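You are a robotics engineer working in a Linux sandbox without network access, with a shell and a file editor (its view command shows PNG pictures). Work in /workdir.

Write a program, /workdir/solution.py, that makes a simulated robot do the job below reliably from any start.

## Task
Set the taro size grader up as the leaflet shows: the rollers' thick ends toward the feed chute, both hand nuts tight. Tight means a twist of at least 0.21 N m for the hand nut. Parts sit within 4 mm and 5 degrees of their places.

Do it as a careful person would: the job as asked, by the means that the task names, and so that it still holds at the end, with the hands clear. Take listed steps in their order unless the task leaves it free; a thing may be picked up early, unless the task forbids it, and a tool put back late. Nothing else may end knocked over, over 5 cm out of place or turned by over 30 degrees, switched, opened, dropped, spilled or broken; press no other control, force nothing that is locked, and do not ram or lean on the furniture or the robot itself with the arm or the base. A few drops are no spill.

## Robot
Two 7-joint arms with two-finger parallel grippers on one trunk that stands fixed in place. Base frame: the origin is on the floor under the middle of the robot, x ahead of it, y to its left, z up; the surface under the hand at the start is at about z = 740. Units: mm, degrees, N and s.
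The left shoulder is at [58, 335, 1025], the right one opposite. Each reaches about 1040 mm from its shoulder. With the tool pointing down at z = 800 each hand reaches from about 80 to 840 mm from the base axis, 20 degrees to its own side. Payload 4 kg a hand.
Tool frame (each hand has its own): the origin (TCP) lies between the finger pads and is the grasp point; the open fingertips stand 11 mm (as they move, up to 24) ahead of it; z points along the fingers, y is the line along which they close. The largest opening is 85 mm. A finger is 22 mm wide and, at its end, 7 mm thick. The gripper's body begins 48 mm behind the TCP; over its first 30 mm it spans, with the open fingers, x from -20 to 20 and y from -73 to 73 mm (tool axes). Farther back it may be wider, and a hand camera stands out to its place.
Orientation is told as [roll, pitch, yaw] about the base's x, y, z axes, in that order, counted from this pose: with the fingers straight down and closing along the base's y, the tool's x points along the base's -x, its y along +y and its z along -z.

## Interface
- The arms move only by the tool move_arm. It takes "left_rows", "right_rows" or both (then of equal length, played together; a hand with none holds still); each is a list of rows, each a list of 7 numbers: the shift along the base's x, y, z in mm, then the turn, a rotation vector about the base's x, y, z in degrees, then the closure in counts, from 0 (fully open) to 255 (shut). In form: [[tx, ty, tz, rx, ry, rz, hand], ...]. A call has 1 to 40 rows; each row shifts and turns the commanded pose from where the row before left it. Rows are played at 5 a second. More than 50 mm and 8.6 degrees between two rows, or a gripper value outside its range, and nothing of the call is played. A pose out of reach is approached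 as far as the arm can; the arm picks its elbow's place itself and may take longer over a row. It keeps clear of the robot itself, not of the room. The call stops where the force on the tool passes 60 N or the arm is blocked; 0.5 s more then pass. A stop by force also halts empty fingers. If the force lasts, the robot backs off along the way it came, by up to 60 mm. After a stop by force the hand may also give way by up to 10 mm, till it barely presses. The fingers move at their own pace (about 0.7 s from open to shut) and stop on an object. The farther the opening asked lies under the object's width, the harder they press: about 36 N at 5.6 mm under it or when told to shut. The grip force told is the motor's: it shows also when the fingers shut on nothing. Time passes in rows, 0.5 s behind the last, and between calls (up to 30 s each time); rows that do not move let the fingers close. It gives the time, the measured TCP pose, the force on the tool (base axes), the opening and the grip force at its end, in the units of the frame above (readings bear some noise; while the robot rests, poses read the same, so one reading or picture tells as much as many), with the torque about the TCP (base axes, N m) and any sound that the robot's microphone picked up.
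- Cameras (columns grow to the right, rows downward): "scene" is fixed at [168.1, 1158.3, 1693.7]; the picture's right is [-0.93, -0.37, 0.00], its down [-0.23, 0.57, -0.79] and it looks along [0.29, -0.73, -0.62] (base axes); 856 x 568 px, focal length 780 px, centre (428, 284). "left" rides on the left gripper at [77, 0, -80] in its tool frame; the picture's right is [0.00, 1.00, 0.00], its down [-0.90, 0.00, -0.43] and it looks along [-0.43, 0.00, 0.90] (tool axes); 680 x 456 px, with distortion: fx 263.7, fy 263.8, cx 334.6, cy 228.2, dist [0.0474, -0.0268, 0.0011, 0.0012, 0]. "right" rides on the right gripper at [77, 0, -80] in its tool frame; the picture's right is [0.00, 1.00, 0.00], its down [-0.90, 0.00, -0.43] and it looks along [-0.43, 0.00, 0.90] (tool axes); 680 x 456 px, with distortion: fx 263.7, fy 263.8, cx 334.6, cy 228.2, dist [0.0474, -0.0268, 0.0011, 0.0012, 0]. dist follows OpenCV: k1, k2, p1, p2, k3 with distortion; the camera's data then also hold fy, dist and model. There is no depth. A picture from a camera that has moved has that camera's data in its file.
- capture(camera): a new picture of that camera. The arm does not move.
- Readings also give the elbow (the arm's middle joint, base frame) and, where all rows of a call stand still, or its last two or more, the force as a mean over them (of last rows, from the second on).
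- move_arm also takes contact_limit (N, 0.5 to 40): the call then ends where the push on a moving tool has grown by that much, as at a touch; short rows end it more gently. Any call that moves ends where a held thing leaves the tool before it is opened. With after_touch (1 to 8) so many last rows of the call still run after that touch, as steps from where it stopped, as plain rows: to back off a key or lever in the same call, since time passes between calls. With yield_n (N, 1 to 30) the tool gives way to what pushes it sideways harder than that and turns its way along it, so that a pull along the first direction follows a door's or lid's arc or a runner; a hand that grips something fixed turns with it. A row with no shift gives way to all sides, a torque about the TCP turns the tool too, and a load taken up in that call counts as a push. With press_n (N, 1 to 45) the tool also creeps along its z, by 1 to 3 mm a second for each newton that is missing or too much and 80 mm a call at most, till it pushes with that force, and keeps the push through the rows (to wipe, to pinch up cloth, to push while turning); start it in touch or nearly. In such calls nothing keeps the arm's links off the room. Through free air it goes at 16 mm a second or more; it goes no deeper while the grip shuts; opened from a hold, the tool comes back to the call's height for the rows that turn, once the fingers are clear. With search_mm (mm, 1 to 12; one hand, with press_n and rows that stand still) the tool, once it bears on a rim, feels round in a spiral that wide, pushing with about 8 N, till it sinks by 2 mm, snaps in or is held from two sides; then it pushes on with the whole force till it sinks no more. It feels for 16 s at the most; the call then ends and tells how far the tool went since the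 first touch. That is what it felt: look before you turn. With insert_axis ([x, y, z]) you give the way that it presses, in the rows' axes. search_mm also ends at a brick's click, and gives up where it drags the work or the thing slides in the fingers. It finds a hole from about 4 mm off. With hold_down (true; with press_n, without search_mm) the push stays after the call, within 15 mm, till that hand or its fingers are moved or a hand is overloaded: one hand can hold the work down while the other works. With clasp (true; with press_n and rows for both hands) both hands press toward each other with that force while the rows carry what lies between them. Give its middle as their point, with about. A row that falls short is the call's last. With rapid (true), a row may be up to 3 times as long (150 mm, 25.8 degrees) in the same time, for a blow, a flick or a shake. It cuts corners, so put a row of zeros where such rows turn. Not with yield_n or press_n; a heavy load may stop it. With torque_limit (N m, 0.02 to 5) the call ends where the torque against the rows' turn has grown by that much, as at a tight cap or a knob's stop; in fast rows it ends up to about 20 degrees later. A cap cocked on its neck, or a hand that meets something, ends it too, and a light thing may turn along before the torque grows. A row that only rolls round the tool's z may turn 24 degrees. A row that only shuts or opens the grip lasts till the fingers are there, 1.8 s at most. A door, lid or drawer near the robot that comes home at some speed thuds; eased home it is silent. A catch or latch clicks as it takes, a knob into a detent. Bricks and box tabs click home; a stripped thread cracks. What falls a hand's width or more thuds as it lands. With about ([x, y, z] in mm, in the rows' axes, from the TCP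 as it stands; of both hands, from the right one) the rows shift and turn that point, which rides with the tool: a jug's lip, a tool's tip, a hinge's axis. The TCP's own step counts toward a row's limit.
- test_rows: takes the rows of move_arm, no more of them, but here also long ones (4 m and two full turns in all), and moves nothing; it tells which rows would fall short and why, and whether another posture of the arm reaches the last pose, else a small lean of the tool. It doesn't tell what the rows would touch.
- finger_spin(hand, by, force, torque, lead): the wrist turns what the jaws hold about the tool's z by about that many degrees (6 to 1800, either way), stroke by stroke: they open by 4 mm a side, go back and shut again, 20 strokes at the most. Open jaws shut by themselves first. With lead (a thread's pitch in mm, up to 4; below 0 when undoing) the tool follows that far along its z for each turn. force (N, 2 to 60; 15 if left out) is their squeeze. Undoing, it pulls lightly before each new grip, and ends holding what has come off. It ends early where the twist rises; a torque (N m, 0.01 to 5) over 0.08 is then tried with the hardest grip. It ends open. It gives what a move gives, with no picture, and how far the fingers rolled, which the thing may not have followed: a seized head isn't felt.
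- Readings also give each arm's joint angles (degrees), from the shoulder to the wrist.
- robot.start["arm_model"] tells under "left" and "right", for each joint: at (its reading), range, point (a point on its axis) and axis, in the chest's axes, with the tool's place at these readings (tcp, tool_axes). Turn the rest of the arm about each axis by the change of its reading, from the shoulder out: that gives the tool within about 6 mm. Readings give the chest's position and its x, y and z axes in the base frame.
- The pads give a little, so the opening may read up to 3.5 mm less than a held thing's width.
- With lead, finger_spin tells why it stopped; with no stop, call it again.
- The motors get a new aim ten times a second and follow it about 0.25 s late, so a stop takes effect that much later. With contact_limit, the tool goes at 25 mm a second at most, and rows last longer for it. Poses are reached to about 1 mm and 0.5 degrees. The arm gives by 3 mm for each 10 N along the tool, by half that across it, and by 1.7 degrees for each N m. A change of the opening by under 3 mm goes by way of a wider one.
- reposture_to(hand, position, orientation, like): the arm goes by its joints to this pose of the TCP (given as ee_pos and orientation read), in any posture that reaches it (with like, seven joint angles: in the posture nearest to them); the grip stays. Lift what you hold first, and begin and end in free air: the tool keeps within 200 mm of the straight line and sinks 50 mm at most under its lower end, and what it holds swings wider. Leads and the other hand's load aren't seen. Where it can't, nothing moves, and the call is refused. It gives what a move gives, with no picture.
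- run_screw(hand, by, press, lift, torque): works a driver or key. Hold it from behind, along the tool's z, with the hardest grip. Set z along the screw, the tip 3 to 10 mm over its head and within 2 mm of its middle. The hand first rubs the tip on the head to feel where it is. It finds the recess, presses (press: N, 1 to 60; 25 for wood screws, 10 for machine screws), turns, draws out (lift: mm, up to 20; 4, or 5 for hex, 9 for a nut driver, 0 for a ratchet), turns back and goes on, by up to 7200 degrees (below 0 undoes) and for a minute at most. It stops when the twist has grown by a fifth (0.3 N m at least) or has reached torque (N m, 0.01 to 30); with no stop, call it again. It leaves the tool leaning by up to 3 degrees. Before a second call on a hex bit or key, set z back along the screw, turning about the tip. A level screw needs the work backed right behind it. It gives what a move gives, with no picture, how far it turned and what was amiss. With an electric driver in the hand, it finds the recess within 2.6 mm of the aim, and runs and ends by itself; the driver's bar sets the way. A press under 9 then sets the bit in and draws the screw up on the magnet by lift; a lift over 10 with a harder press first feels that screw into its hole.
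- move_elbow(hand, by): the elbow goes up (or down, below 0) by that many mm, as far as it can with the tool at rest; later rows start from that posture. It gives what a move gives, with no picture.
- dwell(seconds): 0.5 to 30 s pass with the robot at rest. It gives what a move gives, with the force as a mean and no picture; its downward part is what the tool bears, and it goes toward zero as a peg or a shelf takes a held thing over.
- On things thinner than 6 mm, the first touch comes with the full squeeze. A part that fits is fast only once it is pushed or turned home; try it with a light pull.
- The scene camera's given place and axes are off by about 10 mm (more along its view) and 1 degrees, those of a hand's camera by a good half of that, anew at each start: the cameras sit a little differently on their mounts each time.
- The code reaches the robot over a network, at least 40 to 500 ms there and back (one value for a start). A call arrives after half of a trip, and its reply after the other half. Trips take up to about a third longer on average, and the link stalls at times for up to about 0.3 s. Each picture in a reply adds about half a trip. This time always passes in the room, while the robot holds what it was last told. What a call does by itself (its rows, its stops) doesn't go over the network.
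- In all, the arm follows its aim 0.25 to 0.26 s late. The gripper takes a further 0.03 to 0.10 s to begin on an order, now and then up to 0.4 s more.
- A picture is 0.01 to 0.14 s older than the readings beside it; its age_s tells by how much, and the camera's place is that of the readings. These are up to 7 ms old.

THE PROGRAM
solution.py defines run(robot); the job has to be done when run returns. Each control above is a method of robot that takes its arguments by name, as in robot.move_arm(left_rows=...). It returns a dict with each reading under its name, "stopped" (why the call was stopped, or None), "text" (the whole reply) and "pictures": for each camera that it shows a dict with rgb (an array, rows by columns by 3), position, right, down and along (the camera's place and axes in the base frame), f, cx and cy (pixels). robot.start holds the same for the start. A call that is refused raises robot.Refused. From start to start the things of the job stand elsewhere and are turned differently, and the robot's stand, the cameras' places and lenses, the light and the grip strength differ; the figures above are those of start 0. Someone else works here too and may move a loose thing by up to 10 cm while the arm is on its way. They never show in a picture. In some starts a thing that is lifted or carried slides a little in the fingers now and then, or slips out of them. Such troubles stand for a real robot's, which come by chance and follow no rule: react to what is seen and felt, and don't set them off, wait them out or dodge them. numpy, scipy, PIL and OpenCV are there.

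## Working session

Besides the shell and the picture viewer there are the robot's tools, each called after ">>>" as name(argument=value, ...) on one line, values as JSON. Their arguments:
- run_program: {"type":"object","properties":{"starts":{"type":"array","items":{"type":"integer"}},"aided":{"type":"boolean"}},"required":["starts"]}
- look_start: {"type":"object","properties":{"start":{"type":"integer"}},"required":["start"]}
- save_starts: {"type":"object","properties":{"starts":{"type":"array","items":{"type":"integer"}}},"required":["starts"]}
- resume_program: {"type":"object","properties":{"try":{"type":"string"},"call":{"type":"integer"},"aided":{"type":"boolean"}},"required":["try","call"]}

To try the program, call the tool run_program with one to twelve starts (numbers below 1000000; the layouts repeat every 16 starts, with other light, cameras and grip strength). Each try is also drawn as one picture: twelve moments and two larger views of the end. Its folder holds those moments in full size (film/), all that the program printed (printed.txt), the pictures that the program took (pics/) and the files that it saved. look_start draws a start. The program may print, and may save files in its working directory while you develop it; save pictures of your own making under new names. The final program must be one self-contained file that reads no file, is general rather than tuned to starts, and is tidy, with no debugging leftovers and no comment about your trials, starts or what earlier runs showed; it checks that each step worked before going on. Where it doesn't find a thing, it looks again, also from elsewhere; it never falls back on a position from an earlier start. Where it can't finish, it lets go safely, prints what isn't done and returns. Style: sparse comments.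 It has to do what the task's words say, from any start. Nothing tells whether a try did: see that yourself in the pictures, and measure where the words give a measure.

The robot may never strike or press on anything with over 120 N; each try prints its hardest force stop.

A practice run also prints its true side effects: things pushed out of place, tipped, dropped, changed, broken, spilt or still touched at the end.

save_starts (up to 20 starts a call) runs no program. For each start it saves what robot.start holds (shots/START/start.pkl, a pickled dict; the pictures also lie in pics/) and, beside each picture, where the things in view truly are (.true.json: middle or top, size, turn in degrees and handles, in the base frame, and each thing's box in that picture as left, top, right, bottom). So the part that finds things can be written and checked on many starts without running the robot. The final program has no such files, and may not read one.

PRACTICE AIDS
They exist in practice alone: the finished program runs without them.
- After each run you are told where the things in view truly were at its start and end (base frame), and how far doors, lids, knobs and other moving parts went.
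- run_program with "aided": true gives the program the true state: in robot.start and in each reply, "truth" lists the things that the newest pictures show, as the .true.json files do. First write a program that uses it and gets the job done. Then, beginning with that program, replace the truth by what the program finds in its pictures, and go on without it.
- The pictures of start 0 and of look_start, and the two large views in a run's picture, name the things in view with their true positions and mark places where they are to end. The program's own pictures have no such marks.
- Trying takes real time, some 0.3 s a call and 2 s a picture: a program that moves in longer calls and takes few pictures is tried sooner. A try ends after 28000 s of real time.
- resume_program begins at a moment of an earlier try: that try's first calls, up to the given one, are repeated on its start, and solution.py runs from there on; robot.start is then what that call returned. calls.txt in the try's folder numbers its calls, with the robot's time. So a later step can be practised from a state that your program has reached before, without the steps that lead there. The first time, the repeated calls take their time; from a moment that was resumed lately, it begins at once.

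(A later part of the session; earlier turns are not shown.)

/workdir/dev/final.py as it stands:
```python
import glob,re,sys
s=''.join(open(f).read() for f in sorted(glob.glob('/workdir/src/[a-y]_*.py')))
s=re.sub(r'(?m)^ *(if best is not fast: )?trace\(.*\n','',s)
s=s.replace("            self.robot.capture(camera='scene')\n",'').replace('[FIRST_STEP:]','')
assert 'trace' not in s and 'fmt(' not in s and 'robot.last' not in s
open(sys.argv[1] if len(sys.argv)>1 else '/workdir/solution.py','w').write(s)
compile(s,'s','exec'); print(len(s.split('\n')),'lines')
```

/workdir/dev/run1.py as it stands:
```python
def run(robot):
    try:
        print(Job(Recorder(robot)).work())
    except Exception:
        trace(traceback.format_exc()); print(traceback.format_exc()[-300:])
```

View /workdir/runs/025_start89/film.png

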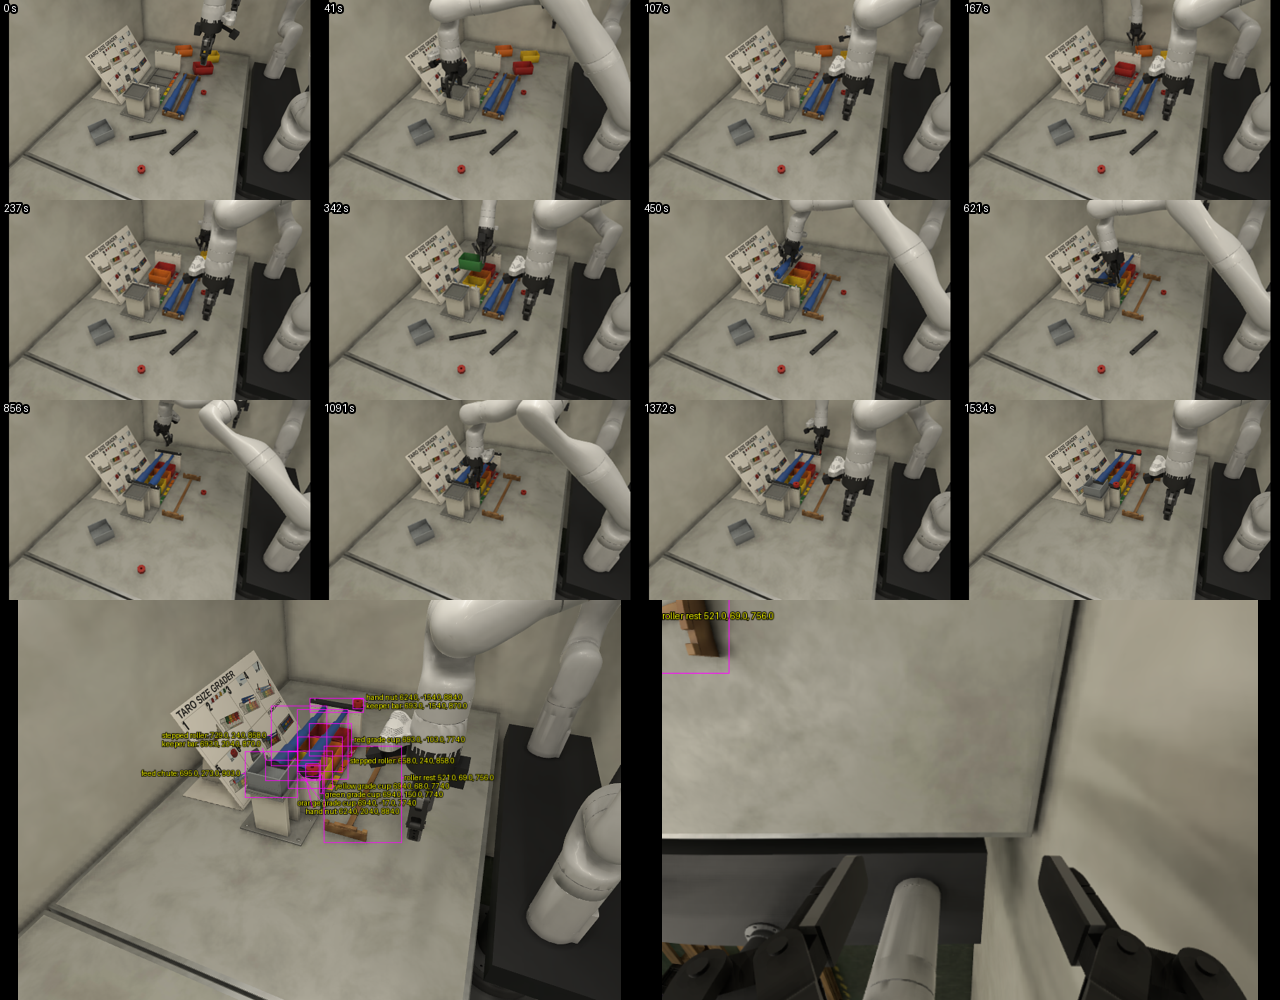

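```bash
cd /workdir && cat /tmp/src_025/[a-y]_*.py dev/rec.py dev/run1.py > solution.py && python3 -m py_compile solution.py; cat runs/025_start89/printed.txt
```

```text
setback: stopped in row 6 (left hand): the force on the tool changed by as much as was asked
setback: there is nowhere to put it
setback: stopped in row 13 (left hand): the held thing left the tool
The grader is set up.
```

>>> run_program(starts=[89])

```text
start 89: the program ran to its end; ended at 1374 s after 438 calls; force stops 0; side effects: none; picture: runs/026_start89/film.png
truly, at the start (base frame, mm): green grade cup middle [694.0, -226.0, 768.0], turned -74.0 degrees; yellow grade cup middle [463.0, -378.0, 768.0], turned -64.0 degrees; orange grade cup middle [658.0, -398.0, 768.0], turned -62.0 degrees; red grade cup middle [476.0, -214.0, 768.0], turned 116.0 degrees; stepped roller middle [486.0, 69.0, 770.0], turned -90.0 degrees; keeper bar middle [590.0, 393.0, 745.0], turned -55.0 degrees; stepped roller middle [558.0, 68.0, 770.0], turned -90.0 degrees; keeper bar middle [425.0, 371.0, 745.0], turned -24.0 degrees; feed chute middle [785.0, 467.0, 766.0], turned 55.0 degrees; hand nut middle [541.0, 561.0, 749.0], turned 95.0 degrees; hand nut middle [420.0, 9.0, 749.0], turned 168.0 degrees; roller rest middle [521.0, 69.0, 756.0], turned -90.0 degrees
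truly, at the end (base frame, mm): green grade cup middle [694.0, 150.0, 774.0], turned -90.0 degrees; yellow grade cup middle [695.0, 67.0, 774.0], turned 90.0 degrees; orange grade cup middle [694.0, -17.0, 774.0], turned 90.0 degrees; red grade cup middle [694.0, -102.0, 774.0], turned 90.0 degrees; stepped roller middle [659.0, 24.0, 858.0], turned -90.0 degrees; keeper bar middle [695.0, 204.0, 870.0], turned -90.0 degrees; stepped roller middle [729.0, 24.0, 858.0], turned -90.0 degrees; keeper bar middle [695.0, -154.0, 870.0], turned 90.0 degrees; feed chute middle [694.0, 273.0, 903.0], turned -90.0 degrees; hand nut middle [624.0, 204.0, 884.0], turned -22.0 degrees; hand nut middle [624.0, -154.0, 884.0], turned 51.0 degrees; roller rest middle [521.0, 69.0, 756.0], turned -90.0 degrees
setback: stopped in row 27 (left hand): the held thing left the tool
[]
```

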